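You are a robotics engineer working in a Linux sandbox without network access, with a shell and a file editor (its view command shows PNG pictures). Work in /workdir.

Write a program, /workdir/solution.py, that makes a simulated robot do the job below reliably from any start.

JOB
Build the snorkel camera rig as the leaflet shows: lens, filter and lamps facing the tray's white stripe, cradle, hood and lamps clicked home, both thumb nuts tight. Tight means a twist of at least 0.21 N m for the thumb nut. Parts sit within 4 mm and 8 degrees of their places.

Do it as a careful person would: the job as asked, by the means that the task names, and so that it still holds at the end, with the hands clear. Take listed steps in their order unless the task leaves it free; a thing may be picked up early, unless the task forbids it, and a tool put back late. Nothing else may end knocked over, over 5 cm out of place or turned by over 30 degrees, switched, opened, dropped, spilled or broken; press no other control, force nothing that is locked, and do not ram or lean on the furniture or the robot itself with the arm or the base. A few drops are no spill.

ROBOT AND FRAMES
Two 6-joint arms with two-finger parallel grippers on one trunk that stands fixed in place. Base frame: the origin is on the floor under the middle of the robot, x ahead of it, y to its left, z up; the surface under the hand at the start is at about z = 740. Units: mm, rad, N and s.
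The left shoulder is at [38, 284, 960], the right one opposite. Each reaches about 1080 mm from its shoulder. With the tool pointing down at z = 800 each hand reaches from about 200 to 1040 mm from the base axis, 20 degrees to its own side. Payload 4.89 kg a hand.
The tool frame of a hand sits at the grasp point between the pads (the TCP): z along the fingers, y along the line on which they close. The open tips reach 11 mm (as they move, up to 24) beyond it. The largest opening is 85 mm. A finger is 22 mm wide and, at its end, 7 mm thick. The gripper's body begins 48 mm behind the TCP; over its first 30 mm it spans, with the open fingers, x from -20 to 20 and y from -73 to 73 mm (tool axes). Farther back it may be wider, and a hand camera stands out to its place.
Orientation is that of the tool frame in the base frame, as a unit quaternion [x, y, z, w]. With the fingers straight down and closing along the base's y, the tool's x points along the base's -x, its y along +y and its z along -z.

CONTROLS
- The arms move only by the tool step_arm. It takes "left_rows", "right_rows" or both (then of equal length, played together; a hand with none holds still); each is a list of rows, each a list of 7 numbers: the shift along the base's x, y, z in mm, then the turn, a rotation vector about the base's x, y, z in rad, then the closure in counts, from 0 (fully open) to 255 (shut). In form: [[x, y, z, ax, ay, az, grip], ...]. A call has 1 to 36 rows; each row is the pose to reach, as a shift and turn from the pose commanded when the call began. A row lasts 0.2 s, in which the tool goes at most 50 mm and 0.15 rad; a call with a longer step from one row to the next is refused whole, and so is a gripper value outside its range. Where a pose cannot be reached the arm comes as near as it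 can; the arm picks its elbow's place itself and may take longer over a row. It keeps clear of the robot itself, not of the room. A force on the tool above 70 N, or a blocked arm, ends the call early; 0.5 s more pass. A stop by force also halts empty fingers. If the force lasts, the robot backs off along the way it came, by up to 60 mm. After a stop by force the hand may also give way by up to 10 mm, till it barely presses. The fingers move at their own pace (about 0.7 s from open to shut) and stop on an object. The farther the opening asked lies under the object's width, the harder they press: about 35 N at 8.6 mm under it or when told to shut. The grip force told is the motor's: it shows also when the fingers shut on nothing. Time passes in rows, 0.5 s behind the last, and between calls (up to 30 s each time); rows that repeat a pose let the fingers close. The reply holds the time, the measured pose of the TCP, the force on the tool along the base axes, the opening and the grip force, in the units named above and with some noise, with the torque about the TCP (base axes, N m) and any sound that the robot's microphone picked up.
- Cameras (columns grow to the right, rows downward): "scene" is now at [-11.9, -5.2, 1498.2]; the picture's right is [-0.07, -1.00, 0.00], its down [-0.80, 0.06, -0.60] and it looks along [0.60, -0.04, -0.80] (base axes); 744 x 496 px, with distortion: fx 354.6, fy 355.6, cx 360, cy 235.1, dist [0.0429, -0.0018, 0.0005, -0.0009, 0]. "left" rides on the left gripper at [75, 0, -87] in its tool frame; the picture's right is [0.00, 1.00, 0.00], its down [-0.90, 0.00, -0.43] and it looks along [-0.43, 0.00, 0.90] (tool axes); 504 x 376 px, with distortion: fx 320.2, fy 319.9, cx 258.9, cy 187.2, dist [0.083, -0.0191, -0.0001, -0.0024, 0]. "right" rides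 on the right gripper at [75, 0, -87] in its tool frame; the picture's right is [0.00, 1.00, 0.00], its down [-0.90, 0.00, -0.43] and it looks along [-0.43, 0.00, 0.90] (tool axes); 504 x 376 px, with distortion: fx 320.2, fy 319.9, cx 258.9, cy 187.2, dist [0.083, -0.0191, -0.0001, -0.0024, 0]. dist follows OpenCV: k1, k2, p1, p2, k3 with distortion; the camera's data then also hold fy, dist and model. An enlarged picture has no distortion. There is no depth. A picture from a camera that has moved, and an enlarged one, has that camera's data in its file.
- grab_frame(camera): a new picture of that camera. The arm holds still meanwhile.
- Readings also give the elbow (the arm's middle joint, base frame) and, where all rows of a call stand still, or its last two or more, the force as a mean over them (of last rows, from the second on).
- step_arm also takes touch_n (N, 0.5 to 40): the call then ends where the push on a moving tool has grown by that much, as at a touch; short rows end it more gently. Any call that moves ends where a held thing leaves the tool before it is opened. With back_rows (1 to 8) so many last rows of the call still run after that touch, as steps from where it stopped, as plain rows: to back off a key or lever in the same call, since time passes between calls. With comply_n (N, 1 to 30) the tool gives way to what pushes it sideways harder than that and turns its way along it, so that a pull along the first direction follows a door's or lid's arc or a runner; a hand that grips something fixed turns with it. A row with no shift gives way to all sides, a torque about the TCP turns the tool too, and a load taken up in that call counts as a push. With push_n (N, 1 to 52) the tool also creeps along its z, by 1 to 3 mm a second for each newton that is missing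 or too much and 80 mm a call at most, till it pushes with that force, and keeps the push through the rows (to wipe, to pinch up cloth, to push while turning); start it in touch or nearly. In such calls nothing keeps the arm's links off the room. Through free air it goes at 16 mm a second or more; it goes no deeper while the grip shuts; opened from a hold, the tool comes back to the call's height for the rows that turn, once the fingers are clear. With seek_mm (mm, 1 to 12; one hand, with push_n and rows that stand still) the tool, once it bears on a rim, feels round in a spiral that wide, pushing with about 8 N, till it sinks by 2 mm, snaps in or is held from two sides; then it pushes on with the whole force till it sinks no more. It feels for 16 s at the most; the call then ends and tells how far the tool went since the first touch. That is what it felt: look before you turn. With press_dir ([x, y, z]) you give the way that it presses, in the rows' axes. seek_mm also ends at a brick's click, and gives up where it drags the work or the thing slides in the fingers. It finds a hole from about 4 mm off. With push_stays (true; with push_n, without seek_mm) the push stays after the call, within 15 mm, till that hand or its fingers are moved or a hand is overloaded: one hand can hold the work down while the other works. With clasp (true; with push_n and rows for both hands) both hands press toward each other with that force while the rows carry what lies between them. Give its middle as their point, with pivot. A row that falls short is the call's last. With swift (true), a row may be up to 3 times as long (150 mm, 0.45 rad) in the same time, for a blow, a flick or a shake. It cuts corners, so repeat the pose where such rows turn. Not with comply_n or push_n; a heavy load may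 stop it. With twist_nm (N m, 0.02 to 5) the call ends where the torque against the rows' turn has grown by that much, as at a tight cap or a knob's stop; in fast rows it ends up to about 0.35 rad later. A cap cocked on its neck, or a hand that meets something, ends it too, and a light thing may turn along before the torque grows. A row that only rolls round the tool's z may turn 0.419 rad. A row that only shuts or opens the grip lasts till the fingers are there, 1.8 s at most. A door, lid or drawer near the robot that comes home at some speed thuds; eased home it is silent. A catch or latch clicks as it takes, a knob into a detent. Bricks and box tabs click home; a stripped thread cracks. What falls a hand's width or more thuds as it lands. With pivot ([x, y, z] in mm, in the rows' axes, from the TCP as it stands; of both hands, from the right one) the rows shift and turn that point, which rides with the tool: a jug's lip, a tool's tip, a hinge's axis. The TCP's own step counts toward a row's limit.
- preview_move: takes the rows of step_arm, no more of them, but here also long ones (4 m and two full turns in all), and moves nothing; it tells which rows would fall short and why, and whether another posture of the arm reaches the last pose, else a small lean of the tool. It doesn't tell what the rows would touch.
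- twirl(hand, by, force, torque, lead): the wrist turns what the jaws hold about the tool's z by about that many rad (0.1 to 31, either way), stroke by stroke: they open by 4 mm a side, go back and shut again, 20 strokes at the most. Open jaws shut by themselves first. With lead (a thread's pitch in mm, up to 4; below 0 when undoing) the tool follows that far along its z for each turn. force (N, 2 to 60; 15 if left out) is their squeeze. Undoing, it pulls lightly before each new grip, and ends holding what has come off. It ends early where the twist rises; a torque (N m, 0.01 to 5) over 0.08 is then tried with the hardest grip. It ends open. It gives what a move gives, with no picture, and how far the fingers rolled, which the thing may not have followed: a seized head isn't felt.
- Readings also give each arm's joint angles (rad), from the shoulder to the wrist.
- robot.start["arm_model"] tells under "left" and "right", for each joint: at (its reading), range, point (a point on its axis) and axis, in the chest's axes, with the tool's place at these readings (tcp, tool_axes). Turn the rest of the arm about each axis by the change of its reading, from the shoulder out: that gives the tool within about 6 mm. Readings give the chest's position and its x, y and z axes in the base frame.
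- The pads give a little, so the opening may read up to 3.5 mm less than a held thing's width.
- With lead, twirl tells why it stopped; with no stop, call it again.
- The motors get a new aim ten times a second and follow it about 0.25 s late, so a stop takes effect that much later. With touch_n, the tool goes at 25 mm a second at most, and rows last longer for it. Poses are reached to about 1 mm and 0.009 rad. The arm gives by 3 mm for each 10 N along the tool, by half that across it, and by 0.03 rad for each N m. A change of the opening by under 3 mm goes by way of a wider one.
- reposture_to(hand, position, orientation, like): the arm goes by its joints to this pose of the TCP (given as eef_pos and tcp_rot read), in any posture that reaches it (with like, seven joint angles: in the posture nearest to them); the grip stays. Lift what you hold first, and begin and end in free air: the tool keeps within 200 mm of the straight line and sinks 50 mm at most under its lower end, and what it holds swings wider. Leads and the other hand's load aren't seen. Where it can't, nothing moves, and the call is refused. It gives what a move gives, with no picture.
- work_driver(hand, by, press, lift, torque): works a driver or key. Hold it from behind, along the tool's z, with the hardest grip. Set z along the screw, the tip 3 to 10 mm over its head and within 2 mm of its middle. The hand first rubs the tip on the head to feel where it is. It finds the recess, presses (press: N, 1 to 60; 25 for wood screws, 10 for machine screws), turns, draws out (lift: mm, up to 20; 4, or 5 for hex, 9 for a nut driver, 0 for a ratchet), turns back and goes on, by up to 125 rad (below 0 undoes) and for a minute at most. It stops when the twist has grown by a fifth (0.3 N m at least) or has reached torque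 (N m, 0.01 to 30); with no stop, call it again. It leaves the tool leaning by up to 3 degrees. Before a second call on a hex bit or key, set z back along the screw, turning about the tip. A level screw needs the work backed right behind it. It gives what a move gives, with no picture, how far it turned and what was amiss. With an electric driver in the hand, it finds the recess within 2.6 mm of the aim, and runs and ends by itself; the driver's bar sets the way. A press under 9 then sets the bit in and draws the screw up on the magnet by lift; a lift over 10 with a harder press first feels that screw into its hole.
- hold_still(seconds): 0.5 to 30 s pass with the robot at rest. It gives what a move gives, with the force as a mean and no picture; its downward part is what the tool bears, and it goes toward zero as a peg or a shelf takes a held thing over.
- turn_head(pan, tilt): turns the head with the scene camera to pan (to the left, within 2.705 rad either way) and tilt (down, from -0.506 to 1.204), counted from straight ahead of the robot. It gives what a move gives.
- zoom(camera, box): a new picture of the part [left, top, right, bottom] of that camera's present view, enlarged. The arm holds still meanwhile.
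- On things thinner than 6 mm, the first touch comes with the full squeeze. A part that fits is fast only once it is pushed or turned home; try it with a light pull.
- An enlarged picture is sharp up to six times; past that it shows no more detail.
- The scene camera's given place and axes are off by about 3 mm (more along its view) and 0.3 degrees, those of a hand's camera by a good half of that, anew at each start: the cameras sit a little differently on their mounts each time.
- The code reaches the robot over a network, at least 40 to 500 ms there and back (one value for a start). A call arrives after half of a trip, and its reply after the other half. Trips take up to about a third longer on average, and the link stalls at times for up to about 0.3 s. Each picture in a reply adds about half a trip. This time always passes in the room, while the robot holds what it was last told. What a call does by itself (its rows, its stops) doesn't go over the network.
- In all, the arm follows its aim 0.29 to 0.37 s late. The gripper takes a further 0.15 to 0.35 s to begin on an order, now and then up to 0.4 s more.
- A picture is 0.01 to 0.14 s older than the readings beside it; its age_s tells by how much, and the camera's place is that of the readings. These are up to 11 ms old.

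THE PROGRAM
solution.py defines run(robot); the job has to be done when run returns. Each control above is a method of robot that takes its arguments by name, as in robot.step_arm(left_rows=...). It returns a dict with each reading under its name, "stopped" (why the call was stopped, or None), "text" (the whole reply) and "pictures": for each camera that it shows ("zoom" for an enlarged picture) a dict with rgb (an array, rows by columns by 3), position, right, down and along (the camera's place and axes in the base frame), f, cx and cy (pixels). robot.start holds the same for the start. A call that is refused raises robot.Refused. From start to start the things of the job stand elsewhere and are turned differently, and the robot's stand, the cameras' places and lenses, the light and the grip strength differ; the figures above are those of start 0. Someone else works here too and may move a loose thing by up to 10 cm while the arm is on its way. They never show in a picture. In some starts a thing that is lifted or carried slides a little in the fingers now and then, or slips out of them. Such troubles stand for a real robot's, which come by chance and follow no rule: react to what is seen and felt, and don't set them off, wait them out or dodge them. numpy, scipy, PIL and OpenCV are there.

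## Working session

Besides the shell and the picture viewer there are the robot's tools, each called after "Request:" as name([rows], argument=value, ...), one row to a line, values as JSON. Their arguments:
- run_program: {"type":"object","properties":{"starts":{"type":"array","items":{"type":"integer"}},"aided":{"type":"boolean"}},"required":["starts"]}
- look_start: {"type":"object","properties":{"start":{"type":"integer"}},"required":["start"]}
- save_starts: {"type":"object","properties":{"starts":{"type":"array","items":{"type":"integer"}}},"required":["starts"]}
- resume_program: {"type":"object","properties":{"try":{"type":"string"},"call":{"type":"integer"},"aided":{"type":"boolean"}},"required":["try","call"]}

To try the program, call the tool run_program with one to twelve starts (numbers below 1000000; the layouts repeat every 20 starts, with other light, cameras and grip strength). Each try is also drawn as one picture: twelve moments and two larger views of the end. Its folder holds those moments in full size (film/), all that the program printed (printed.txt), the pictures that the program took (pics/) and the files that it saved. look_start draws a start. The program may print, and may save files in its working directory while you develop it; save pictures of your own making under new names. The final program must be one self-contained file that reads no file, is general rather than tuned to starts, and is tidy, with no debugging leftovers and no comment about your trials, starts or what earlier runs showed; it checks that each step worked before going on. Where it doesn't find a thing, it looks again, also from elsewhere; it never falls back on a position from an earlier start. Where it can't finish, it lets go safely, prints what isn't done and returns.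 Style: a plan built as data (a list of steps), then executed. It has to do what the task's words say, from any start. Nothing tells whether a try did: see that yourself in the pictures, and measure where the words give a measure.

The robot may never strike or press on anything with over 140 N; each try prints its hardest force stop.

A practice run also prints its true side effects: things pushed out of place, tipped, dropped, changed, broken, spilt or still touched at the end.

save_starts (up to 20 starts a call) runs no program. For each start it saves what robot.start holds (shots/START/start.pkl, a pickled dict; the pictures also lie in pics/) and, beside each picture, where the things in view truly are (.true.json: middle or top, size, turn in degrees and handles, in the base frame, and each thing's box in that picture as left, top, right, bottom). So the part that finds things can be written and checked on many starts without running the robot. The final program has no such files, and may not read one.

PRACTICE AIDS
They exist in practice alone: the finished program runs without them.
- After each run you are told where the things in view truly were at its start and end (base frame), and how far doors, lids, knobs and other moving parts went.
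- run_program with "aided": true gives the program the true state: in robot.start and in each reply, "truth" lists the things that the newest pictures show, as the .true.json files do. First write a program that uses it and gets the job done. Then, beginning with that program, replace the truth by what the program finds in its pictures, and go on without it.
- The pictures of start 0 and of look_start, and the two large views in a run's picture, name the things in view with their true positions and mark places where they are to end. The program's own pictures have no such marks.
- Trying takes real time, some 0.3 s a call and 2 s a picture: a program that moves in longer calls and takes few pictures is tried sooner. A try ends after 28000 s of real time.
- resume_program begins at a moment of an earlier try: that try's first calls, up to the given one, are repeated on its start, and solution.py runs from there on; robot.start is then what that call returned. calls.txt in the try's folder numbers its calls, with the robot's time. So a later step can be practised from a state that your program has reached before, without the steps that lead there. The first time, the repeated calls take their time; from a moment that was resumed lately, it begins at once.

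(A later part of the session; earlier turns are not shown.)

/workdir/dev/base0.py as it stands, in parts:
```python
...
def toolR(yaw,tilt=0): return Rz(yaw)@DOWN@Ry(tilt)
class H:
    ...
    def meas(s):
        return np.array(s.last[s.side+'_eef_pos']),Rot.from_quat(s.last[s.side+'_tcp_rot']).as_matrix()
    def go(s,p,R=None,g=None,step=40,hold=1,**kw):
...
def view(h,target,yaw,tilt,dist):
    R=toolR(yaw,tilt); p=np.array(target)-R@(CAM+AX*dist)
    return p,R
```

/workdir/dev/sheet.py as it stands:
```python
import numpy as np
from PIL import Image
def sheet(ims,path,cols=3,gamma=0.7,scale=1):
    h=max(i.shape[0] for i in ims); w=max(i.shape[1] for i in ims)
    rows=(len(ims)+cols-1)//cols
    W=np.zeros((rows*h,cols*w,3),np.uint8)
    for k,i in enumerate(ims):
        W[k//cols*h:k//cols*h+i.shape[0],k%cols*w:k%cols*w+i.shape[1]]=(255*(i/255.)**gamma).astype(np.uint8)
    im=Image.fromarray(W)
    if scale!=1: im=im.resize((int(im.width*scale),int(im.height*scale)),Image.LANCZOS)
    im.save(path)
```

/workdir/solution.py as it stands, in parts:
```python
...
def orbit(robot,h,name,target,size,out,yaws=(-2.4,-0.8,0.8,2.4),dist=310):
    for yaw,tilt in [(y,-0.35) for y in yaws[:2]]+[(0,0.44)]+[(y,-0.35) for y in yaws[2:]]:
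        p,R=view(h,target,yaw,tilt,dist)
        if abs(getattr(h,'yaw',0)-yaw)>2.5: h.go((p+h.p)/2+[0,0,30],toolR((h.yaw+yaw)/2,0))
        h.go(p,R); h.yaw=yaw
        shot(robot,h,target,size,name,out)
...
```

```bash
cd /workdir; mkdir -p src; cat > src/10_geometry.py <<'EOF'
import itertools
from dataclasses import dataclass, field

import cv2
import numpy as np
from scipy.spatial import ConvexHull
from scipy.spatial.transform import Rotation

# ----------------------------------------------------------------------------
# Poses (4 x 4 matrices; mm and rad)
# ----------------------------------------------------------------------------

X, Y, Z = np.eye(3)


def pose(shift=(0, 0, 0), turn=(0, 0, 0)):
    T = np.eye(4)
    T[:3, :3] = cv2.Rodrigues(np.array(turn, float))[0]
    T[:3, 3] = shift
    return T


def frame(origin, x, y, z):
    T = np.eye(4)
    T[:3] = np.column_stack([x, y, z, origin])
    return T


def inverse(T):
    return frame(-T[:3, :3].T @ T[:3, 3], *T[:3, :3])


def apply(T, points):
    return np.asarray(points, float) @ T[:3, :3].T + T[:3, 3]


def shifted(T, by):
    return pose(by) @ T


def turn_between(A, B):
    """Rotation vector, in base axes, that takes pose A to pose B."""
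    return Rotation.from_matrix(B[:3, :3] @ A[:3, :3].T).as_rotvec()


def heading(T):
    return np.arctan2(T[1, 0], T[0, 0])


def wrap(angle):
    return (angle + np.pi) % (2 * np.pi) - np.pi


def norm(v, axis=-1):
    return np.linalg.norm(v, axis=axis)


def unit(v):
    return v / (norm(v)[..., None] + 1e-12)


# ----------------------------------------------------------------------------
# Shapes: unions of convex solids, less their hollows
# ----------------------------------------------------------------------------

class Solid:
    """A convex solid with a paint, and sample points along its edges."""

    def __init__(self, corners, paint, hollow=False, spacing=1.5):
        hull = ConvexHull(corners)
        self.corners, self.paint, self.hollow = corners, paint, hollow
        self.facets, self.normals = hull.simplices, hull.equations[:, :3]
        self.planes = np.unique(hull.equations.round(5) + 0.0, axis=0)
        i, k = np.nonzero(hull.neighbors > np.arange(len(hull.simplices))[:, None])
        sides = np.stack([self.normals[i], self.normals[hull.neighbors[i, k]]], 1)
        ends = np.stack([hull.simplices[i, (k + 1) % 3], hull.simplices[i, (k + 2) % 3]], 1)
        bent = (sides[:, 0] * sides[:, 1]).sum(1) < 0.9999
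        sides, ends = sides[bent], ends[bent]
        along = corners[ends[:, 1]] - corners[ends[:, 0]]
        count = np.maximum(1, (norm(along) / spacing).round()).astype(int)
        edge = np.repeat(np.arange(len(ends)), count)
        self.ends = ends[edge]
        self.share = np.concatenate([(np.arange(n) + 0.5) / n for n in count])[:, None]
        self.points = corners[self.ends[:, 0]] + self.share * along[edge]
        self.tangents, self.lengths = unit(along)[edge], (norm(along) / count)[edge]
        self.sides = -sides[edge] if hollow else sides[edge]
        self.crease = (self.sides[:, 0] * self.sides[:, 1]).sum(1) < 0.8

    def span(self, starts, eye, grow):
        """Where the lines from the starts (0) to the eye (1) enter and leave the solid."""
        height = starts @ self.planes[:, :3].T + self.planes[:, 3] - grow
        rise = (eye - starts) @ self.planes[:, :3].T + 1e-9
        at = -height / rise
        return np.where(rise < 0, at, 0).max(1).clip(0), np.where(rise > 0, at, 1).min(1).clip(None, 1)

    def distance(self, points):
        return (points @ self.planes[:, :3].T + self.planes[:, 3]).max(-1)


def block(paint, x, y, z, radius=0.0, bevel=(0, 0), soft=False, axis=2, **more):
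    """A box over the ranges x, y, z, its edges along the axis rounded, its two ends bevelled or soft."""
    ranges = np.roll([x, y, z], 2 - axis, 0).astype(float)
    middle, half = ranges.mean(1), np.ptp(ranges, axis=1) / 2
    steps = 1 if radius == 0 else 4 if radius < 3.5 else 7 if radius < 12 else 10
    corners = []
    for sign, size in zip((-1, 1), bevel):
        for slope in np.linspace(0, np.pi / 2, 1 if size == 0 else 4 if soft else 2):
            inset, level = size * (1 - np.cos(slope)), sign * (half[2] - size * (1 - np.sin(slope)))
            r = max(radius - inset, 0)
            for quarter, towards in enumerate([(1, 1), (-1, 1), (-1, -1), (1, -1)]):
                for a in (quarter + np.linspace(0, 1, steps)) * np.pi / 2:
                    rim = (half[:2] - inset - r) * towards + r * np.array([np.cos(a), np.sin(a)])
                    corners.append([*rim, level])
    return Solid(np.roll(middle + corners, axis - 2, 1), paint, **more)


def disc(paint, radius, span, at=(0, 0), axis=2, **more):
    """A cylinder along the axis; `at` is its place in the two other coordinates."""
    ranges = [(c - radius, c + radius) for c in at]
    ranges.insert(axis, span)
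    return block(paint, *ranges, radius=radius, axis=axis, **more)


def both(half, middle=0.0):
    return middle - half, middle + half


class Shape:
    def __init__(self, *solids):
        self.solids = solids
        self.filled = [s for s in solids if not s.hollow]
        self.hollows = [s for s in solids if s.hollow]
        self.corners = np.vstack([s.corners for s in self.filled])
        self.low, self.high = self.corners.min(0), self.corners.max(0)
        self.middle = (self.low + self.high) / 2
        self.radius = norm(self.corners - self.middle).max()
        for name in ("points", "tangents", "lengths", "sides", "crease"):
            setattr(self, name, np.concatenate([getattr(s, name) for s in solids]))

    def hides(self, points, eye, slack=0.15):
        """Which points the shape hides from the eye (all in the shape's frame)."""
        hidden = np.zeros(len(points), bool)
        gaps = [s.span(points, eye, slack) for s in self.hollows]
        for solid in self.filled:
            enter, leave = solid.span(points, eye, -slack)
            through = enter < leave
            for gap_enter, gap_leave in gaps:
                through &= ~((gap_enter <= enter) & (leave <= gap_leave))
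            hidden |= through
        return hidden

    def outline(self, eye):
        """Indices of the edge samples that show from the eye, as creases or as contours."""
        facing = np.einsum("nkd,nd->nk", self.sides, eye - self.points) > 0
        drawn = np.flatnonzero(np.where(self.crease, facing.any(1), facing[:, 0] != facing[:, 1]))
        return drawn[~self.hides(self.points[drawn], eye)]

    def distance(self, points):
        return np.min([s.distance(points) for s in self.filled], 0)


EOF
cat > src/30_fit.py <<'EOF'
# ----------------------------------------------------------------------------
# Fitting shapes to the edges in pictures
# ----------------------------------------------------------------------------

def sample(image, uv):
    uv = uv.astype(np.float32)
    flat = uv.reshape(-1, 2)
    rows = np.resize(flat, (-(-len(flat) // 1024), 1024, 2))
    values = cv2.remap(image, rows, None, cv2.INTER_LINEAR)
    return values.reshape(rows.size // 2, -1)[:len(flat)].reshape(*uv.shape[:-1], -1)


class View:
    """An enlarged picture (these have no distortion) with its camera's pose."""

    def __init__(self, picture, mount=np.eye(4)):
        axes = np.column_stack([picture["right"], picture["down"], picture["along"]])
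        self.told = frame(picture["position"], *Rotation.from_matrix(axes).as_matrix().T)
        self.camera = self.told @ mount
        self.rgb = np.asarray(picture["rgb"], np.float32)
        self.f, self.centre = picture["f"], np.array([picture["cx"], picture["cy"]])
        self.size = np.array(self.rgb.shape[1::-1])
        self.blockers = []
        self._slopes = {}

    def pixels(self, local):
        return self.f * local[..., :2] / np.maximum(local[..., 2:], 1) + self.centre

    def project(self, points):
        return self.pixels(apply(inverse(self.camera), points))

    def inside(self, uv, margin=0):
        return ((uv >= margin) & (uv <= self.size - 1 - margin)).all(-1)

    def at_height(self, uv, z):
        flat = (np.asarray(uv, float) - self.centre) / self.f
        rays = np.concatenate([flat, np.ones_like(flat[..., :1])], -1) @ self.camera[:3, :3].T
        return self.camera[:3, 3] + rays * (z - self.camera[2, 3]) / np.minimum(rays[..., 2:], -1e-3)

    def blocked(self, points):
        """Which of these points (base frame) lie behind a known thing."""
        hidden = np.zeros(len(points), bool)
        eye = self.camera[:3, 3]
        rays = unit(points - eye)
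        for shape, T in self.blockers:
            near = norm(np.cross(rays, apply(T, shape.middle) - eye)) < shape.radius
            if near.any():
                hidden[near] |= shape.hides(apply(inverse(T), points[near]), apply(inverse(T), eye), 0.0)
        return hidden

    def edge_strength(self, uv, normals, blur):
        """How sharply the colour changes across (and not along) a line at these pixels."""
        if blur not in self._slopes:
            smooth = cv2.GaussianBlur(np.log(self.rgb + 25), (0, 0), blur)
            self._slopes[blur] = [cv2.Sobel(smooth, -1, *order) * blur / 8 for order in ((1, 0), (0, 1))]
        du, dv = (sample(slope, uv) for slope in self._slopes[blur])
        nu, nv = normals[..., :1], normals[..., 1:]
        return np.maximum(norm(du * nu + dv * nv) - norm(du * nv - dv * nu), 0)

    def edges(self, shape, T, margin=4):
        """The shape's edge samples that this picture should show."""
        index = shape.outline(apply(inverse(T), self.camera[:3, 3]))
        points = apply(T, shape.points[index])
        return index[self.inside(self.project(points), margin) & ~self.blocked(points)]

    def edge_lines(self, shape, seen_as, index):
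        """Pixels, their normals and their lengths in mm, of edge samples of a shape posed in the camera's frame."""
        local = apply(seen_as, shape.points[index])
        uv = self.pixels(local)
        along = self.pixels(local + 0.1 * shape.tangents[index] @ seen_as[:3, :3].T) - uv
        scale = local[:, 2] / self.f
        return uv, unit(along[:, ::-1] * (1, -1)), shape.lengths[index] * norm(along) * scale / 0.1, scale


class Match:
    """The picture's edges near those of a shape: for each sample, the peaks across its line."""

    def __init__(self, view, shape, seen_as, reach):
        self.view, self.shape = view, shape
        self.index = view.edges(shape, view.camera @ seen_as)
        self.uv, self.normals, self.weight, self.scale = view.edge_lines(shape, seen_as, self.index)
        self.peaks = self.strength = np.zeros((0, 1))
        if len(self.index):
            span = int(np.clip(reach / np.median(self.scale), 2, 40)) + 1
            steps = np.arange(-span, span + 1.0)
            s = view.edge_strength(self.uv[:, None] + steps[:, None] * self.normals[:, None], self.normals[:, None], 1.0)
            before, at, after = s[:, :-2], s[:, 1:-1], s[:, 2:]
            is_peak = (at > before) & (at >= after)
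            between = (before - after) / np.minimum(2 * (before - 2 * at + after), -1e-6)
            self.peaks = (steps[1:-1] + between * is_peak) * self.scale[:, None]
            self.strength = is_peak * at ** 2 / (at ** 2 + 0.04 ** 2)

    def offsets(self, seen_as):
        uv = self.view.pixels(apply(seen_as, self.shape.points[self.index]))
        return ((uv - self.uv) * self.normals).sum(1) * self.scale

    def pull(self, offsets, spread):
        """For each sample: how far off its edge lies (mm), and how sure that is (0 to 1)."""
        gaps = self.peaks - offsets[:, None]
        odds = self.strength * np.exp(-0.5 * (gaps / np.maximum(spread, 0.6 * self.scale[:, None])) ** 2)
        total = odds.sum(1)
        return (odds * gaps).sum(1) / (total + 1e-9), total / (total + 0.15)


def fit(sightings, sigma, spreads=(1.6, 0.9, 0.5, 0.3), start=None):
    """Finds the parameters x (prior: zero, with these sigmas) that best lay shapes on the pictures' edges.

    sightings(x) lists (view, shape, pose in the camera's frame). Returns x and the share of the edges found.
    """
    sigma = np.asarray(sigma, float)
    x = np.zeros(len(sigma)) if start is None else np.array(start, float)
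    found = 0.0
    for spread in spreads:
        matches = [Match(*seen, 2.5 * spread + 0.5) for seen in sightings(x)]
        weight = np.concatenate([m.weight for m in matches])
        if weight.sum() < 10:
            return x, 0.0

        def offsets(x):
            return [m.offsets(seen[2]) for m, seen in zip(matches, sightings(x))]

        here = np.concatenate(offsets(x))
        slopes = np.array([(np.concatenate(offsets(x + 1e-4 * d)) - here) / 1e-4 for d in np.eye(len(x))]).T
        for _ in range(5):
            gap, sure = np.concatenate([m.pull(o, spread) for m, o in zip(matches, offsets(x))], 1)
            weighted = slopes.T * weight * sure / (0.5 + spread) ** 2
            x = x + np.linalg.solve(weighted @ slopes + np.diag(sigma ** -2), weighted @ gap - x / sigma ** 2)
        found = weight @ sure / weight.sum()
    return x, found


EOF
cat > dev/measure.py <<'EOF'
import pickle,sys
sys.path.insert(0,'/workdir/dev')
from sheet import *
exec(open('/workdir/src/10_geometry.py').read()); exec(open('/workdir/src/30_fit.py').read())
np.set_printoptions(suppress=True,precision=2,linewidth=200)
def overlay(view,items,gamma=1):
    im=view.rgb.astype(np.uint8).copy()
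    for shape,T in items:
        for u in view.project(apply(T,shape.points[view.edges(shape,T)])):
            cv2.circle(im,(int(u[0]*16),int(u[1]*16)),10,(0,255,0),-1,cv2.LINE_AA,4)
    return im
def pts(shape,built):
    return np.concatenate([b.corners[s.ends[:,0]]*(1-s.share)+b.corners[s.ends[:,1]]*s.share for s,b in zip(shape.solids,built.solids)])
def bundle(objs,mount,spreads,msig=(2,2,2,.004,.004,.004),vsig=0.0):
    """objs: dict(model=f,P=dict,free=[..],T=pose,views=[...],sig=6)"""
    for sp in spreads:
        names=[];n=6
        for o in objs:
            o['i']=n; n+=6+len(o['free'])
        vi=n
        if vsig: n+=3*sum(len(o['views']) for o in objs)
        H=np.zeros((n,n)); g=np.zeros(n); rows=[]
        for o in objs:
            sh=o['model'](**o['P']); o['shape']=sh
            dP=[(pts(sh,o['model'](**{**o['P'],k:o['P'][k]+1e-3}))-sh.points)/1e-3 for k in o['free']]
            for v in o['views']:
                if not hasattr(v,'dv'): v.dv=np.zeros(3)
                v.camera=pose(v.dv)@v.told@pose(mount[:3],mount[3:])
                S=inverse(v.camera)@o['T']; m=Match(v,sh,S,2.5*sp+.5)
                if not len(m.index): continue
                J=np.zeros((len(m.index),n))
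                for k,d in enumerate(np.eye(6)*1e-4):
                    J[:,k]=m.offsets(inverse(v.camera@pose(d[:3],d[3:]))@o['T'])/1e-4
                    J[:,o['i']+k]=m.offsets(S@pose(d[:3],d[3:]))/1e-4
                if vsig:
                    for k in range(3): J[:,vi+k]=m.offsets(inverse(pose(np.eye(3)[k]*1e-4)@v.camera)@o['T'])/1e-4
                    v.vi=vi; vi+=3
                for k,d in enumerate(dP):
                    uv=v.pixels(apply(S,sh.points[m.index]+1e-3*d[m.index]))
                    J[:,o['i']+6+k]=((uv-m.uv)*m.normals).sum(1)*m.scale/1e-3
                rows.append((o,v,m,J))
        x=np.zeros(n); sig=np.ones(n)*(vsig or 1); x0=np.zeros(n); sig[:6]=msig; x0[:6]=mount
        for o in objs:
            sig[o['i']:o['i']+6]=o.get('sig',[9,9,1e-4,1e-5,1e-5,.1]); sig[o['i']+6:o['i']+6+len(o['free'])]=0.7
        if vsig:
            for o,v,m,J in rows: x0[v.vi:v.vi+3]=v.dv
        for it in range(6):
            H=np.diag(sig**-2); g=-(x+x0)/sig**2
            for o,v,m,J in rows:
                gap,sure=m.pull(J@x,sp); W=J.T*m.weight*sure/(0.5+sp)**2; H+=W@J; g+=W@gap
                v.q=m.weight@sure/m.weight.sum(); v.rms=np.sqrt((m.weight*sure)@gap**2/(m.weight@sure))
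            x+=np.linalg.solve(H,g)
        mount=mount+x[:6]
        if vsig:
            for o,v,m,J in rows: v.dv=v.dv+x[v.vi:v.vi+3]
        for o in objs:
            d=x[o['i']:]; o['T']=o['T']@pose(d[:3],d[3:6])
            for k,nm in enumerate(o['free']): o['P'][nm]+=d[6+k]
    print('mount',mount[:3],mount[3:]*1000)
    for o in objs:
        print(o['model'].__name__,o['T'][:3,3],round(np.degrees(heading(o['T'])),2),{k:round(float(v),2) for k,v in o['P'].items()},np.array([getattr(v,'q',0) for v in o['views']]),np.array([getattr(v,'rms',0) for v in o['views']]))
    return mount
EOF
cat > dev/m1.py <<'EOF'
exec(open('/workdir/dev/measure.py').read())
o=pickle.load(open('/workdir/runs/004_start0/orbit.pkl','rb'))
V=[View(x['pic']) for x in o]
def cradle(bx,by,bz,fx,fy,fz,wx,wy,wz,wr,px0,px1,py,sx0,sx1,pz,oz0,oz1,oo,stx,stz0,stz1):
    return Shape(block('dark',both(bx),both(by),(0,bz),3),block('dark',both(fx),both(fy),(bz,fz)),block('dark',both(wx),both(wy),(fz,wz),wr),
      block('orange',both(wx+oo),both(wy+oo),(oz0,oz1),wr+oo),block('white',both(stx),(-by-.3,-by+1),(stz0,stz1)),
      block('dark',(px0,px1),both(py),(pz,wz),hollow=True),block('dark',(sx0,sx1),both(py),(pz,wz),hollow=True))
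def tray(L,W,r,h,b,sx,sy,sh,px,pr,ph,pb,wx,wy0,wy1):
    return Shape(block('blue',both(L),both(W),(0,h),r,(b,b)),block('dark',both(sx),both(sy),(h,sh)),block('white',both(wx),(wy0,wy1),(h-1,h+.2)),
      *[disc('steel',pr,(h,ph),(s*px,0),bevel=(0,pb)) for s in(-1,1)])
def hood(lx,ly,lz0,lz,wx,wy,wr,kx0,kx1,ky,kz,c,ro,ri,rl,ry,rm,rz,lez):
    S=[block('glass',both(lx),both(ly),(lz0,lz)),block('glass',both(wx),both(wy),(0,lz0),wr),block('dark',(kx0,kx1),both(ky),(lz,kz),1.,(0,1.),soft=True),
       block('dark',(c-ro,c+ro),(-ry,-wy),(0,rz)),block('dark',(c-ri,c+ri),(-rm,-wy+.01),(lez,rz),hollow=True),block('dark',(c-rl,c+rl),(-ry,-wy+.02),(lez,rz),hollow=True)]
    return Shape(*S)
def camera(L,y0,y1,H,r,by0,bz,bx,bY,lr,lz,ly,rx,ry,rr):
    return Shape(block('white',both(L),(y0,y1),(0,H),r,(0,r),soft=True),block('dark',both(bx),(by0,bY),(0,bz),1.5,(1.5,1.5),soft=True),
       disc('dark',lr,(ly,y0),(0,lz),axis=1),disc('red',rr,(H-1,H+1),(rx,ry)))
def stand(L,y0,y1,H,r,iy,ix,fy,fw,fx):
    return Shape(block('wood',both(L),(y0,y1),(0,H),r),block('w',both(ix),both(iy),(6,H),hollow=True),block('w',both(fx),both(fw,fy),(6,H),hollow=True))
def insert(x,y,H,r): return Shape(block('mint',both(x),both(y),(0,H),r,(r,r),soft=True))
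def filt(x,y,H,wx,w0,w1): return Shape(block('red',both(x),both(y),(0,H)),block('red',both(wx),both(y+.01),(w0,w1),hollow=True))
def P(x,y,a,z=740): return pose((x,y,z),(0,0,np.radians(a)))
def O(m,T,views,fixed=(),**p): return dict(model=m,P=p,free=[k for k in p if k not in fixed],T=T,views=views)
cr=O(cradle,P(621,223,-148),V[0:5],fixed=['wz'],bx=45,by=23,bz=6,fx=46,fy=24,fz=10,wx=41,wy=20.5,wz=24,wr=4,px0=-37.2,px1=24.2,py=16.7,sx0=27.2,sx1=37.2,pz=10,oz0=13,oz1=15,oo=.4,stx=30,stz0=1,stz1=5.5)
tr=O(tray,P(579,3,-94),V[15:25],fixed=['ph'],L=145,W=42,r=15,h=10,b=1,sx=20,sy=10,sh=14,px=120,pr=4,ph=164,pb=1.2,wx=125,wy0=-41,wy1=-33)
for ob in (cr,tr): ob['sig']=[9,9,3,1e-5,1e-5,.1]
if __name__=='__main__':
    F=(cr['free'],tr['free']); cr['free']=[];tr['free']=[]
    m=bundle([cr],np.zeros(6),[2,2,1.5,1,1,.7]); cr['free']=F[0]
    m=bundle([cr],m,[1,.7,.7,.5,.3,.3])
    m=bundle([cr,tr],m,[2,2,1.5,1,1]); tr['free']=F[1]
    m=bundle([cr,tr],m,[1.5,1,1,.7,.7,.5,.3,.3])
    sheet([overlay(v,[(cr['shape'],cr['T'])]) for v in V[0:3]]+[overlay(V[i],[(tr['shape'],tr['T'])]) for i in(15,21,22)],'/workdir/pics/a.png')
    m=bundle([cr,tr],m,[.5,.3,.3,.2],vsig=.5)
    print(np.array([v.dv for v in cr['views']+tr['views']]).T)
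    print(np.array([x['R']@(x['R'].T@(x['pic']['position']-x['p'])-[74.99,-.15,-87.46]) for x in o[0:5]+o[15:25]]).T)
    pickle.dump(m,open('/workdir/dev/mountL0.pkl','wb'))
EOF
time python3 dev/m1.py
```

```text
mount [-1.51 -2.69  0.11] [-4.43 -3.05 -2.38]
cradle [621.45 222.85 740.21] -148.25 {'bx': 45.0, 'by': 23.0, 'bz': 6.0, 'fx': 46.0, 'fy': 24.0, 'fz': 10.0, 'wx': 41.0, 'wy': 20.5, 'wz': 24.0, 'wr': 4.0, 'px0': -37.2, 'px1': 24.2, 'py': 16.7, 'sx0': 27.2, 'sx1': 37.2, 'pz': 10.0, 'oz0': 13.0, 'oz1': 15.0, 'oo': 0.4, 'stx': 30.0, 'stz0': 1.0, 'stz1': 5.5} [0.87 0.87 0.89 0.87 0.86] [0.32 0.32 0.22 0.27 0.3 ]
mount [-2.16 -1.46 -3.4 ] [-0.58 -0.94 -0.28]
cradle [621.45 222.88 740.27] -148.41 {'bx': 46.34, 'by': 24.62, 'bz': 6.54, 'fx': 46.63, 'fy': 24.7, 'fz': 9.91, 'wx': 41.5, 'wy': 20.13, 'wz': 24.0, 'wr': 4.27, 'px0': -37.8, 'px1': 24.46, 'py': 16.87, 'sx0': 27.77, 'sx1': 38.25, 'pz': 10.28, 'oz0': 14.91, 'oz1': 14.88, 'oo': 0.52, 'stx': 30.59, 'stz0': 0.35, 'stz1': 7.07} [0.82 0.84 0.83 0.83 0.82] [0.17 0.12 0.15 0.16 0.15]
mount [-1.44 -0.78  3.49] [ 1.74 -3.18  0.8 ]
cradle [621.46 222.92 740.11] -148.43 {'bx': 45.11, 'by': 23.46, 'bz': 9.12, 'fx': 45.51, 'fy': 24.25, 'fz': 10.54, 'wx': 40.46, 'wy': 19.61, 'wz': 24.0, 'wr': 3.27, 'px0': -37.05, 'px1': 24.13, 'py': 16.59, 'sx0': 27.04, 'sx1': 39.84, 'pz': 10.2, 'oz0': 14.48, 'oz1': 14.44, 'oo': 0.39, 'stx': 30.08, 'stz0': 0.67, 'stz1': 8.29} [0.89 0.89 0.9  0.89 0.89] [0.27 0.24 0.26 0.25 0.24]
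tray [578.88   1.56 743.75] -94.57 {'L': 145.0, 'W': 42.0, 'r': 15.0, 'h': 10.0, 'b': 1.0, 'sx': 20.0, 'sy': 10.0, 'sh': 14.0, 'px': 120.0, 'pr': 4.0, 'ph': 164.0, 'pb': 1.2, 'wx': 125.0, 'wy0': -41.0, 'wy1': -33.0} [0.87 0.86 0.89 0.88 0.89 0.83 0.82 0.9  0.76 0.64] [0.51 0.41 0.47 0.38 0.39 0.47 0.45 0.43 0.62 1.08]
mount [-2.18 -2.09  0.48] [-2.74 -0.82  1.96]
cradle [621.46 222.88 740.25] -148.54 {'bx': 45.98, 'by': 24.36, 'bz': 9.78, 'fx': 46.07, 'fy': 24.45, 'fz': 9.99, 'wx': 41.0, 'wy': 19.9, 'wz': 24.0, 'wr': 4.18, 'px0': -37.31, 'px1': 24.15, 'py': 16.64, 'sx0': 27.55, 'sx1': 41.16, 'pz': 10.43, 'oz0': 14.99, 'oz1': 15.01, 'oo': 0.55, 'stx': 30.24, 'stz0': 1.86, 'stz1': 8.42} [0.77 0.84 0.81 0.8  0.78] [0.16 0.13 0.15 0.15 0.17]
tray [579.17   2.25 740.91] -94.58 {'L': 144.11, 'W': 40.92, 'r': 15.34, 'h': 13.67, 'b': 0.02, 'sx': 21.53, 'sy': 10.58, 'sh': 18.07, 'px': 117.86, 'pr': 3.93, 'ph': 164.0, 'pb': 1.12, 'wx': 124.99, 'wy0': -40.78, 'wy1': -33.06} [0.86 0.84 0.86 0.84 0.82 0.83 0.8  0.86 0.74 0.76] [0.1  0.16 0.1  0.16 0.14 0.08 0.17 0.11 0.14 0.25]
mount [-2.69 -2.08 -1.55] [-2.22  0.67  1.21]
cradle [621.45 222.82 739.71] -148.45 {'bx': 46.38, 'by': 24.63, 'bz': 9.76, 'fx': 46.45, 'fy': 24.69, 'fz': 9.96, 'wx': 41.37, 'wy': 20.07, 'wz': 24.0, 'wr': 4.22, 'px0': -37.67, 'px1': 24.43, 'py': 16.8, 'sx0': 27.75, 'sx1': 41.52, 'pz': 10.31, 'oz0': 15.89, 'oz1': 15.89, 'oo': 0.64, 'stx': 30.48, 'stz0': 1.87, 'stz1': 8.49} [0.76 0.82 0.75 0.77 0.77] [0.11 0.11 0.16 0.14 0.11]
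tray [579.2    1.87 740.64] -94.53 {'L': 144.71, 'W': 41.17, 'r': 15.22, 'h': 13.52, 'b': -0.03, 'sx': 21.67, 'sy': 10.68, 'sh': 17.89, 'px': 118.38, 'pr': 3.97, 'ph': 164.0, 'pb': 0.98, 'wx': 125.52, 'wy0': -41.12, 'wy1': -33.31} [0.85 0.79 0.84 0.79 0.8  0.81 0.8  0.85 0.78 0.79] [0.09 0.11 0.11 0.12 0.14 0.07 0.12 0.09 0.09 0.08]
[[ 0.13 -0.18  0.07 -0.25  0.22  0.37  0.02  0.08 -0.15 -0.34 -0.55  0.52 -0.08  0.08  0.05]
 [ 0.07  0.23  0.05 -0.14 -0.21 -0.52 -0.34 -0.46  0.21  0.05 -0.21 -0.22  0.31  0.75  0.43]
 [ 0.12 -0.04  0.5  -0.27 -0.31  0.26 -0.3  -0.24 -0.14 -0.23  0.39 -0.31  0.04  0.32  0.21]]
[[ 0.75  0.85  0.38  0.08  0.17  0.72  0.13 -0.07  0.31  0.67  0.38  0.17  0.22  0.21  0.22]
 [-0.75 -0.25 -0.35 -0.43 -0.62 -0.3  -0.51 -0.44 -0.78 -0.65 -0.52 -0.38 -0.14 -0.47 -0.48]
 [-0.31  0.1   0.16  0.16  0.15 -0.16  0.02 -0.1   0.01  0.06  0.08  0.1   0.24 -0.04 -0.36]]
real	0m27.667s
user	0m32.155s
sys	0m3.637s
```

View /workdir/pics/a.png

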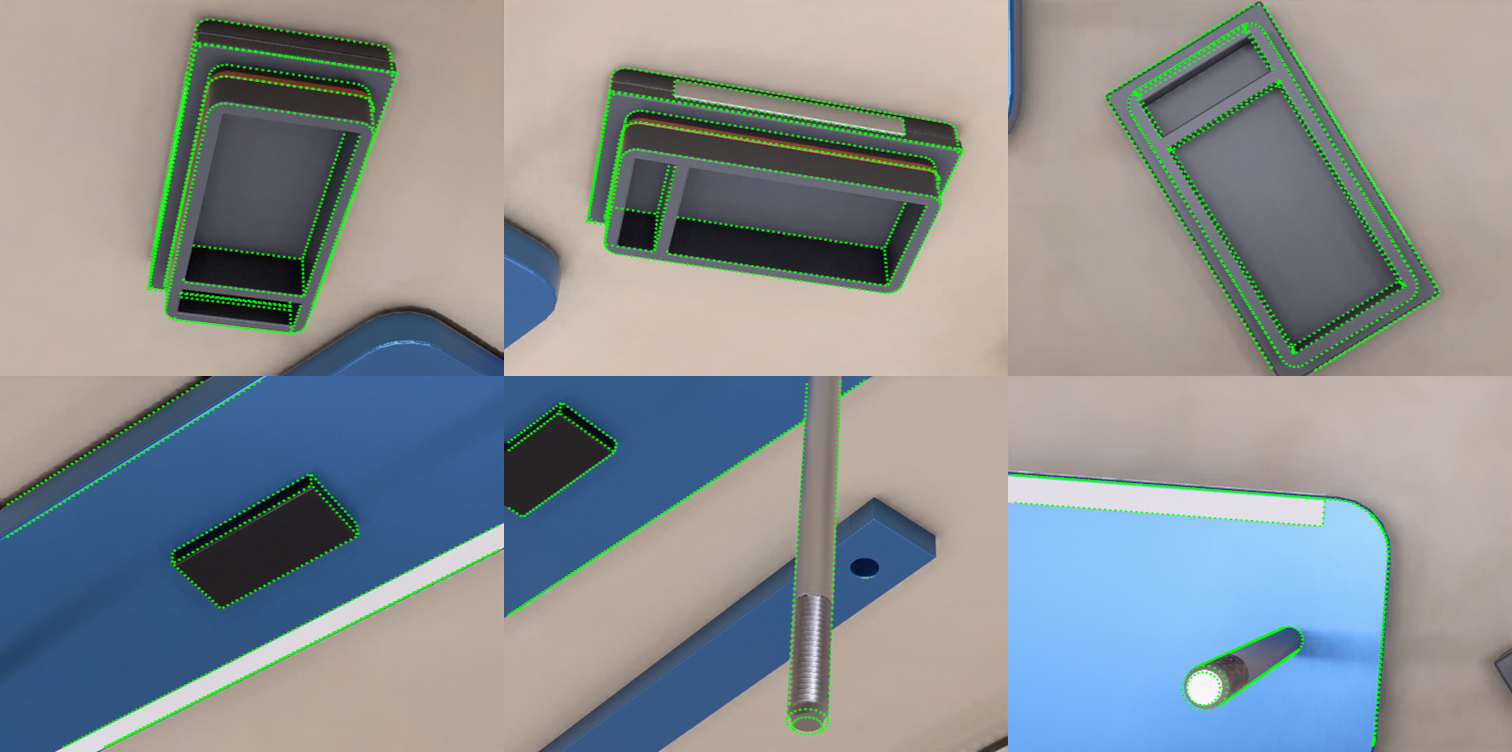

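```bash
cd /workdir; cat dev/base0.py > solution.py; cat >> solution.py <<'EOF'
import sys
def shot(robot,h,box,name,out):
    p,R=h.meas()
    r=robot.zoom(camera=h.side,box=box); c=r['pictures']['zoom']
    out.append(dict(name=name,side=h.side,pic=c,p=p,R=R,truth=r.get('truth'),last=h.last))
    print('   mount',(R.T@(c['position']-p)).round(2),(R.T@c['along']).round(4))
def still(robot,h,t):
    h.last=robot.hold_still(seconds=t); p,R=h.meas()
    print('   still',(p-h.p).round(2),Rot.from_matrix(R@h.R.T).as_rotvec().round(4),h.last['clock'])
def run(robot):
    sys.stdout=open('log.txt','w')
    L=H(robot,'left'); Rr=H(robot,'right'); out=[]
    Rr.go([450,-550,1050])
    for t,yaw,tilt,d in [((569,10,760),0,0,400),((569,10,760),1.5,-.3,420),((569,10,760),2.9,0,400),((569,10,760),1.5,.3,400),((569,100,800),0,-.3,330),((569,100,800),-1.5,0,290),((569,100,800),-2.8,-.2,330),((569,100,800),-1.5,.5,280)]:
        L.go(*view(L,t,yaw,tilt,d),hold=0)
        still(robot,L,.5); still(robot,L,1)
        shot(robot,L,[0,0,504,376] if d>=400 else [100,50,404,277],'tray',out)
    L.go([600,200,1000],toolR(0))
    for d in [(.3,0,0),(.3,0,0),(.3,0,0),(0,.3,0),(0,.3,0),(0,-1,0),(-1,0,0),(0,0,-5),(0,0,-5),(0,0,-20),(0,0,20)]:
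        L.go(L.p+d,hold=0); still(robot,L,.5)
    for g in (0,100,170,245):
        L.go(L.p,g=g); shot(robot,L,[0,0,504,376],'fingers',out)
    L.go([520,250,1000],toolR(-1.57),g=0)
    Rr.go([500,-100,980],toolR(1.57,-1.0))
    for yaw,g in[(-1.57,0),(0,0),(0,200),(1.57,200)]:
        L.go(L.p,toolR(yaw),g=g)
        shot(robot,Rr,[0,0,504,376],'gripper',out); out[-1]['other']=L.meas()
    pickle.dump(out,open('orbit.pkl','wb'))
    sys.stdout.flush()
EOF
```

```text
(no output)
```

Request:
run_program(starts=[0], aided=true)

```text
start 0: the program ran to its end; ended at 106 s after 74 calls; force stops 0; side effects: none; picture: runs/005_start0/film.png
truly, at the start (base frame, mm): camera tray middle [569.0, 10.0, 822.0], turned -90.0 degrees; snorkel camera middle [882.0, 264.0, 761.0], turned -18.0 degrees; anti-fog insert middle [663.0, 387.0, 766.0], turned -107.0 degrees; dive filter middle [626.0, 398.0, 775.0], turned -107.0 degrees; bridge bar middle [691.0, -87.0, 745.0], turned -88.0 degrees; trim weight middle [416.0, -406.0, 746.0], turned -162.0 degrees; hand grip middle [772.0, -408.0, 776.0], turned 144.0 degrees; foam float middle [484.0, -263.0, 754.0], turned -165.0 degrees; trim weight middle [359.0, -12.0, 746.0], turned 68.0 degrees; hand grip middle [546.0, -232.0, 776.0], turned -2.0 degrees; foam float middle [696.0, -317.0, 754.0], turned 93.0 degrees; housing cradle middle [621.0, 223.0, 752.0], turned -148.0 degrees; housing hood middle [435.0, 108.0, 771.0], turned -44.0 degrees; thumb nut middle [461.0, -189.0, 747.0], turned -73.0 degrees; dive lamp middle [751.0, -238.0, 761.0], turned 163.0 degrees; thumb nut middle [613.0, -257.0, 747.0], turned 23.0 degrees
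truly, at the end (base frame, mm): camera tray middle [569.0, 10.0, 822.0], turned -90.0 degrees; snorkel camera middle [882.0, 264.0, 761.0], turned -18.0 degrees; anti-fog insert middle [663.0, 387.0, 766.0], turned -107.0 degrees; dive filter middle [626.0, 398.0, 775.0], turned -107.0 degrees; bridge bar middle [691.0, -87.0, 745.0], turned -88.0 degrees; trim weight middle [416.0, -406.0, 746.0], turned -162.0 degrees; hand grip middle [772.0, -408.0, 776.0], turned 144.0 degrees; foam float middle [484.0, -263.0, 754.0], turned -165.0 degrees; trim weight middle [359.0, -12.0, 746.0], turned 68.0 degrees; hand grip middle [546.0, -232.0, 776.0], turned -2.0 degrees; foam float middle [696.0, -317.0, 754.0], turned 93.0 degrees; housing cradle middle [621.0, 223.0, 752.0], turned -148.0 degrees; housing hood middle [435.0, 108.0, 771.0], turned -44.0 degrees; thumb nut middle [461.0, -189.0, 747.0], turned -73.0 degrees; thumb nut middle [613.0, -257.0, 747.0], turned 23.0 degrees; dive lamp middle [753.0, 236.0, 761.0], turned 70.0 degrees
```

```bash
cd /workdir; sed -e 's/F \[.*clk/clk/' runs/005_start0/log.txt | cut -c1-120; python3 - <<'EOF'
import pickle,sys
sys.path.insert(0,'dev')
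from sheet import *
o=pickle.load(open('runs/005_start0/orbit.pkl','rb'))
sheet([x['pic']['rgb'] for x in o[0:2]+o[8:9]+o[10:11]+o[11:16]],'pics/a.png')
EOF
```

```text
right go [ 450. -550. 1050.] err [-0.1 -2.3  1.6] [ 0.    -0.002  0.   ] clk 2.8 rt 2.2
left go [ 472.    10.  1034.2] err [ 2.1  0.1 -2. ] [ 0.002 -0.002  0.002] clk 4.9 rt 1.6
   still [ 2.6  0.4 -1.8] [0. 0. 0.] 6.1
   still [ 2.6  0.4 -1.8] [0. 0. 0.] 7.8
   mount [ 74.7  -0.3 -87.6] [-0.4301  0.0013  0.9028]
left go [ 555.8 -176.8 1008. ] err [ 0.05 -0.62 -0.2 ] [ 0.0025 -0.0023  0.0004] clk 11.1 rt 1.8
   still [ 0.35 -0.72 -0.4 ] [-0.0018 -0.0006 -0.0008] 12.3
   still [ 0.35 -0.72 -0.5 ] [-0.0018 -0.0006 -0.0008] 14.1
   mount [ 75.38  -0.33 -87.4 ] [-4.320e-01  6.000e-04  9.018e-01]
left go [ 663.2  -13.2 1034.2] err [-27.38 -41.29  -5.3 ] [ 0.0647  0.0489 -0.3637] clk 17.0 rt 2.0
   still [-27.48 -41.39  -5.3 ] [ 0.0647  0.0489 -0.3656] 18.2
   still [-27.48 -41.39  -5.3 ] [ 0.0647  0.0489 -0.3656] 19.9
   mount [ 75.49   0.4  -87.13] [-4.317e-01 -2.000e-04  9.020e-01]
left go [ 568.2   -1.6 1050.6] err [-27.48 -42.29  -5.12] [ 0.0494 -0.1634 -0.333 ] clk 23.3 rt 2.4
   still [-27.38 -42.39  -5.22] [ 0.0495 -0.1602 -0.3307] 24.5
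   still [-27.38 -42.39  -5.22] [ 0.0495 -0.1602 -0.3307] 26.2
   mount [ 75.29  -0.37 -87.28] [-4.310e-01  7.000e-04  9.024e-01]
left go [442.7 100.  981.8] err [-27.64 -42.9   -4.3 ] [ 0.0587 -0.0673 -0.3613] clk 29.8 rt 2.4
   still [-27.34 -43.    -4.3 ] [ 0.0604 -0.0673 -0.359 ] 31.0
   still [-27.34 -43.    -4.3 ] [ 0.0604 -0.0673 -0.359 ] 32.7
   mount [ 74.46  -0.25 -87.52] [-4.291e-01 -2.000e-04  9.033e-01]
left go [565.5 149.6 974.9] err [-27.98 -42.18  -4.97] [-0.0657  0.0475 -0.3632] clk 36.0 rt 2.4
   still [-28.18 -42.28  -4.97] [-0.0671  0.046  -0.3616] 37.2
   still [-28.08 -42.28  -5.07] [-0.0671  0.046  -0.3616] 38.9
   mount [ 7.429e+01  7.000e-02 -8.738e+01] [-4.285e-01 -4.000e-04  9.035e-01]
left go [670.3 136.  993.5] err [-27.87 -41.61  -5.39] [-0.0412  0.055  -0.3705] clk 42.1 rt 2.2
   still [-27.97 -41.51  -5.39] [-0.0408  0.0551 -0.3665] 43.3
   still [-27.97 -41.51  -5.49] [-0.0408  0.0551 -0.3665] 45.0
   mount [ 75.35   0.65 -87.68] [-4.301e-01 -9.000e-04  9.028e-01]
left go [571.8  60.4 967.3] err [-26.71 -42.43  -5.4 ] [-0.079   0.2143 -0.2935] clk 48.4 rt 2.4
   still [-26.61 -42.43  -5.1 ] [-0.0804  0.2157 -0.2932] 49.5
   still [-26.61 -42.43  -5.1 ] [-0.0804  0.2157 -0.2932] 51.2
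   mount [ 74.82   0.36 -87.53] [-4.295e-01  4.000e-04  9.031e-01]
left go [ 600.  200. 1000.] err [-27.5 -42.3  -6.1] [-0.0523 -0.0644 -0.3683] clk 55.0 rt 2.5
left go [ 600.3  200.  1000. ] err [-26.6 -42.6  -6.2] [-0.0503 -0.0644 -0.3702] clk 56.1 rt 1.2
   still [-26.7 -42.6  -6.1] [-0.0503 -0.0644 -0.3702] 57.3
left go [ 600.6  200.  1000. ] err [-27.  -42.6  -6.1] [-0.0503 -0.0644 -0.3702] clk 58.3 rt 0.7
   still [-27.  -42.6  -6.1] [-0.0503 -0.0644 -0.3702] 59.5
left go [ 600.9  200.  1000. ] err [-27.3 -42.6  -6.1] [-0.0503 -0.0644 -0.3702] clk 60.5 rt 0.7
   still [-27.3 -42.6  -6.1] [-0.0503 -0.0644 -0.3702] 61.8
left go [ 600.9  200.3 1000. ] err [-26.2 -41.9  -5.9] [-0.0503 -0.0644 -0.3702] clk 62.8 rt 0.6
   still [-26.2 -41.9  -5.9] [-0.0503 -0.0644 -0.3702] 64.0
left go [ 600.9  200.6 1000. ] err [-26.2 -42.2  -5.9] [-0.0503 -0.0644 -0.3702] clk 65.0 rt 1.0
   still [-26.2 -42.2  -5.9] [-0.0503 -0.0644 -0.3702] 66.2
left go [ 600.9  199.6 1000. ] err [-26.2 -41.2  -5.9] [-0.0503 -0.0644 -0.3702] clk 67.3 rt 1.3
   still [-26.2 -41.2  -5.9] [-0.0503 -0.0644 -0.3702] 68.5
left go [ 599.9  199.6 1000. ] err [-27.1 -41.8  -6.2] [-0.0503 -0.0644 -0.3702] clk 69.5 rt 0.7
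   still [-27.  -41.8  -6.2] [-0.0503 -0.0644 -0.3702] 70.8
left go [599.9 199.6 995. ] err [-27.1 -41.6  -6.6] [-0.0503 -0.0644 -0.3702] clk 71.8 rt 0.7
   still [-27.  -41.6  -6.4] [-0.0503 -0.0644 -0.3702] 73.0
left go [599.9 199.6 990. ] err [-27.2 -41.7  -5.4] [-0.0503 -0.0644 -0.3702] clk 74.0 rt 0.9
   still [-27.2 -41.6  -5.4] [-0.0503 -0.0644 -0.3702] 75.2
left go [599.9 199.6 970. ] err [-26.9 -43.   -6. ] [-0.0503 -0.0644 -0.3702] clk 76.3 rt 0.9
   still [-26.8 -42.9  -5.8] [-0.0503 -0.0644 -0.3702] 77.5
left go [599.9 199.6 990. ] err [-27.1 -42.7  -6.1] [-0.0503 -0.0644 -0.3702] clk 78.5 rt 1.5
   still [-26.9 -42.7  -6.2] [-0.0503 -0.0644 -0.3702] 79.7
left go [599.9 199.6 990. ] err [-26.9 -42.7  -6.1] [-0.0503 -0.0644 -0.3702] clk 81.0 rt 0.9
   mount [ 74.63  -0.51 -87.45] [-0.4296 -0.      0.903 ]
left go [599.9 199.6 990. ] err [-26.9 -42.7  -6.1] [-0.0503 -0.0644 -0.36  ] clk 83.1 rt 1.3
   mount [ 74.83  -0.32 -87.25] [-4.300e-01 -3.000e-04  9.028e-01]
left go [599.9 199.6 990. ] err [-27.  -42.7  -6.2] [-0.0503 -0.0644 -0.36  ] clk 85.1 rt 1.5
   mount [ 74.73  -0.29 -87.35] [-4.300e-01 -3.000e-04  9.028e-01]
left go [599.9 199.6 990. ] err [-27.  -42.7  -6.2] [-0.0503 -0.0644 -0.36  ] clk 87.2 rt 1.4
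   mount [ 74.73  -0.29 -87.35] [-4.300e-01 -4.000e-04  9.028e-01]
left go [ 520.  250. 1000.] err [-27.1 -42.2  -5.4] [-0.0669  0.0498 -0.3593] clk 91.0 rt 2.7
right go [ 500. -100.  980.] err [-0.2  0.2  1.5] [-0.0031  0.      0.0008] clk 94.7 rt 3.2
left go [ 520.  250. 1000.] err [-27.1 -42.   -5.5] [-0.0669  0.0498 -0.3665] clk 95.9 rt 0.9
   mount [ 74.57   0.8  -87.54] [-4.320e-01 -1.000e-04  9.019e-01]
left go [ 520.  250. 1000.] err [-27.1 -42.   -5.6] [-0.0543 -0.0644 -0.362 ] clk 99.7 rt 2.3
   mount [ 74.74   1.   -87.79] [-4.320e-01 -5.000e-04  9.019e-01]
left go [ 520.  250. 1000.] err [-27.1 -42.   -5.6] [-0.0543 -0.0643 -0.364 ] clk 102.0 rt 1.4
   mount [ 74.74   1.   -87.79] [-4.320e-01 -5.000e-04  9.019e-01]
left go [ 520.  250. 1000.] err [-27.  -41.7  -5.5] [ 0.0626 -0.0512 -0.3677] clk 105.8 rt 2.0
   mount [ 74.74   1.   -87.79] [-4.320e-01 -5.000e-04  9.018e-01]
```

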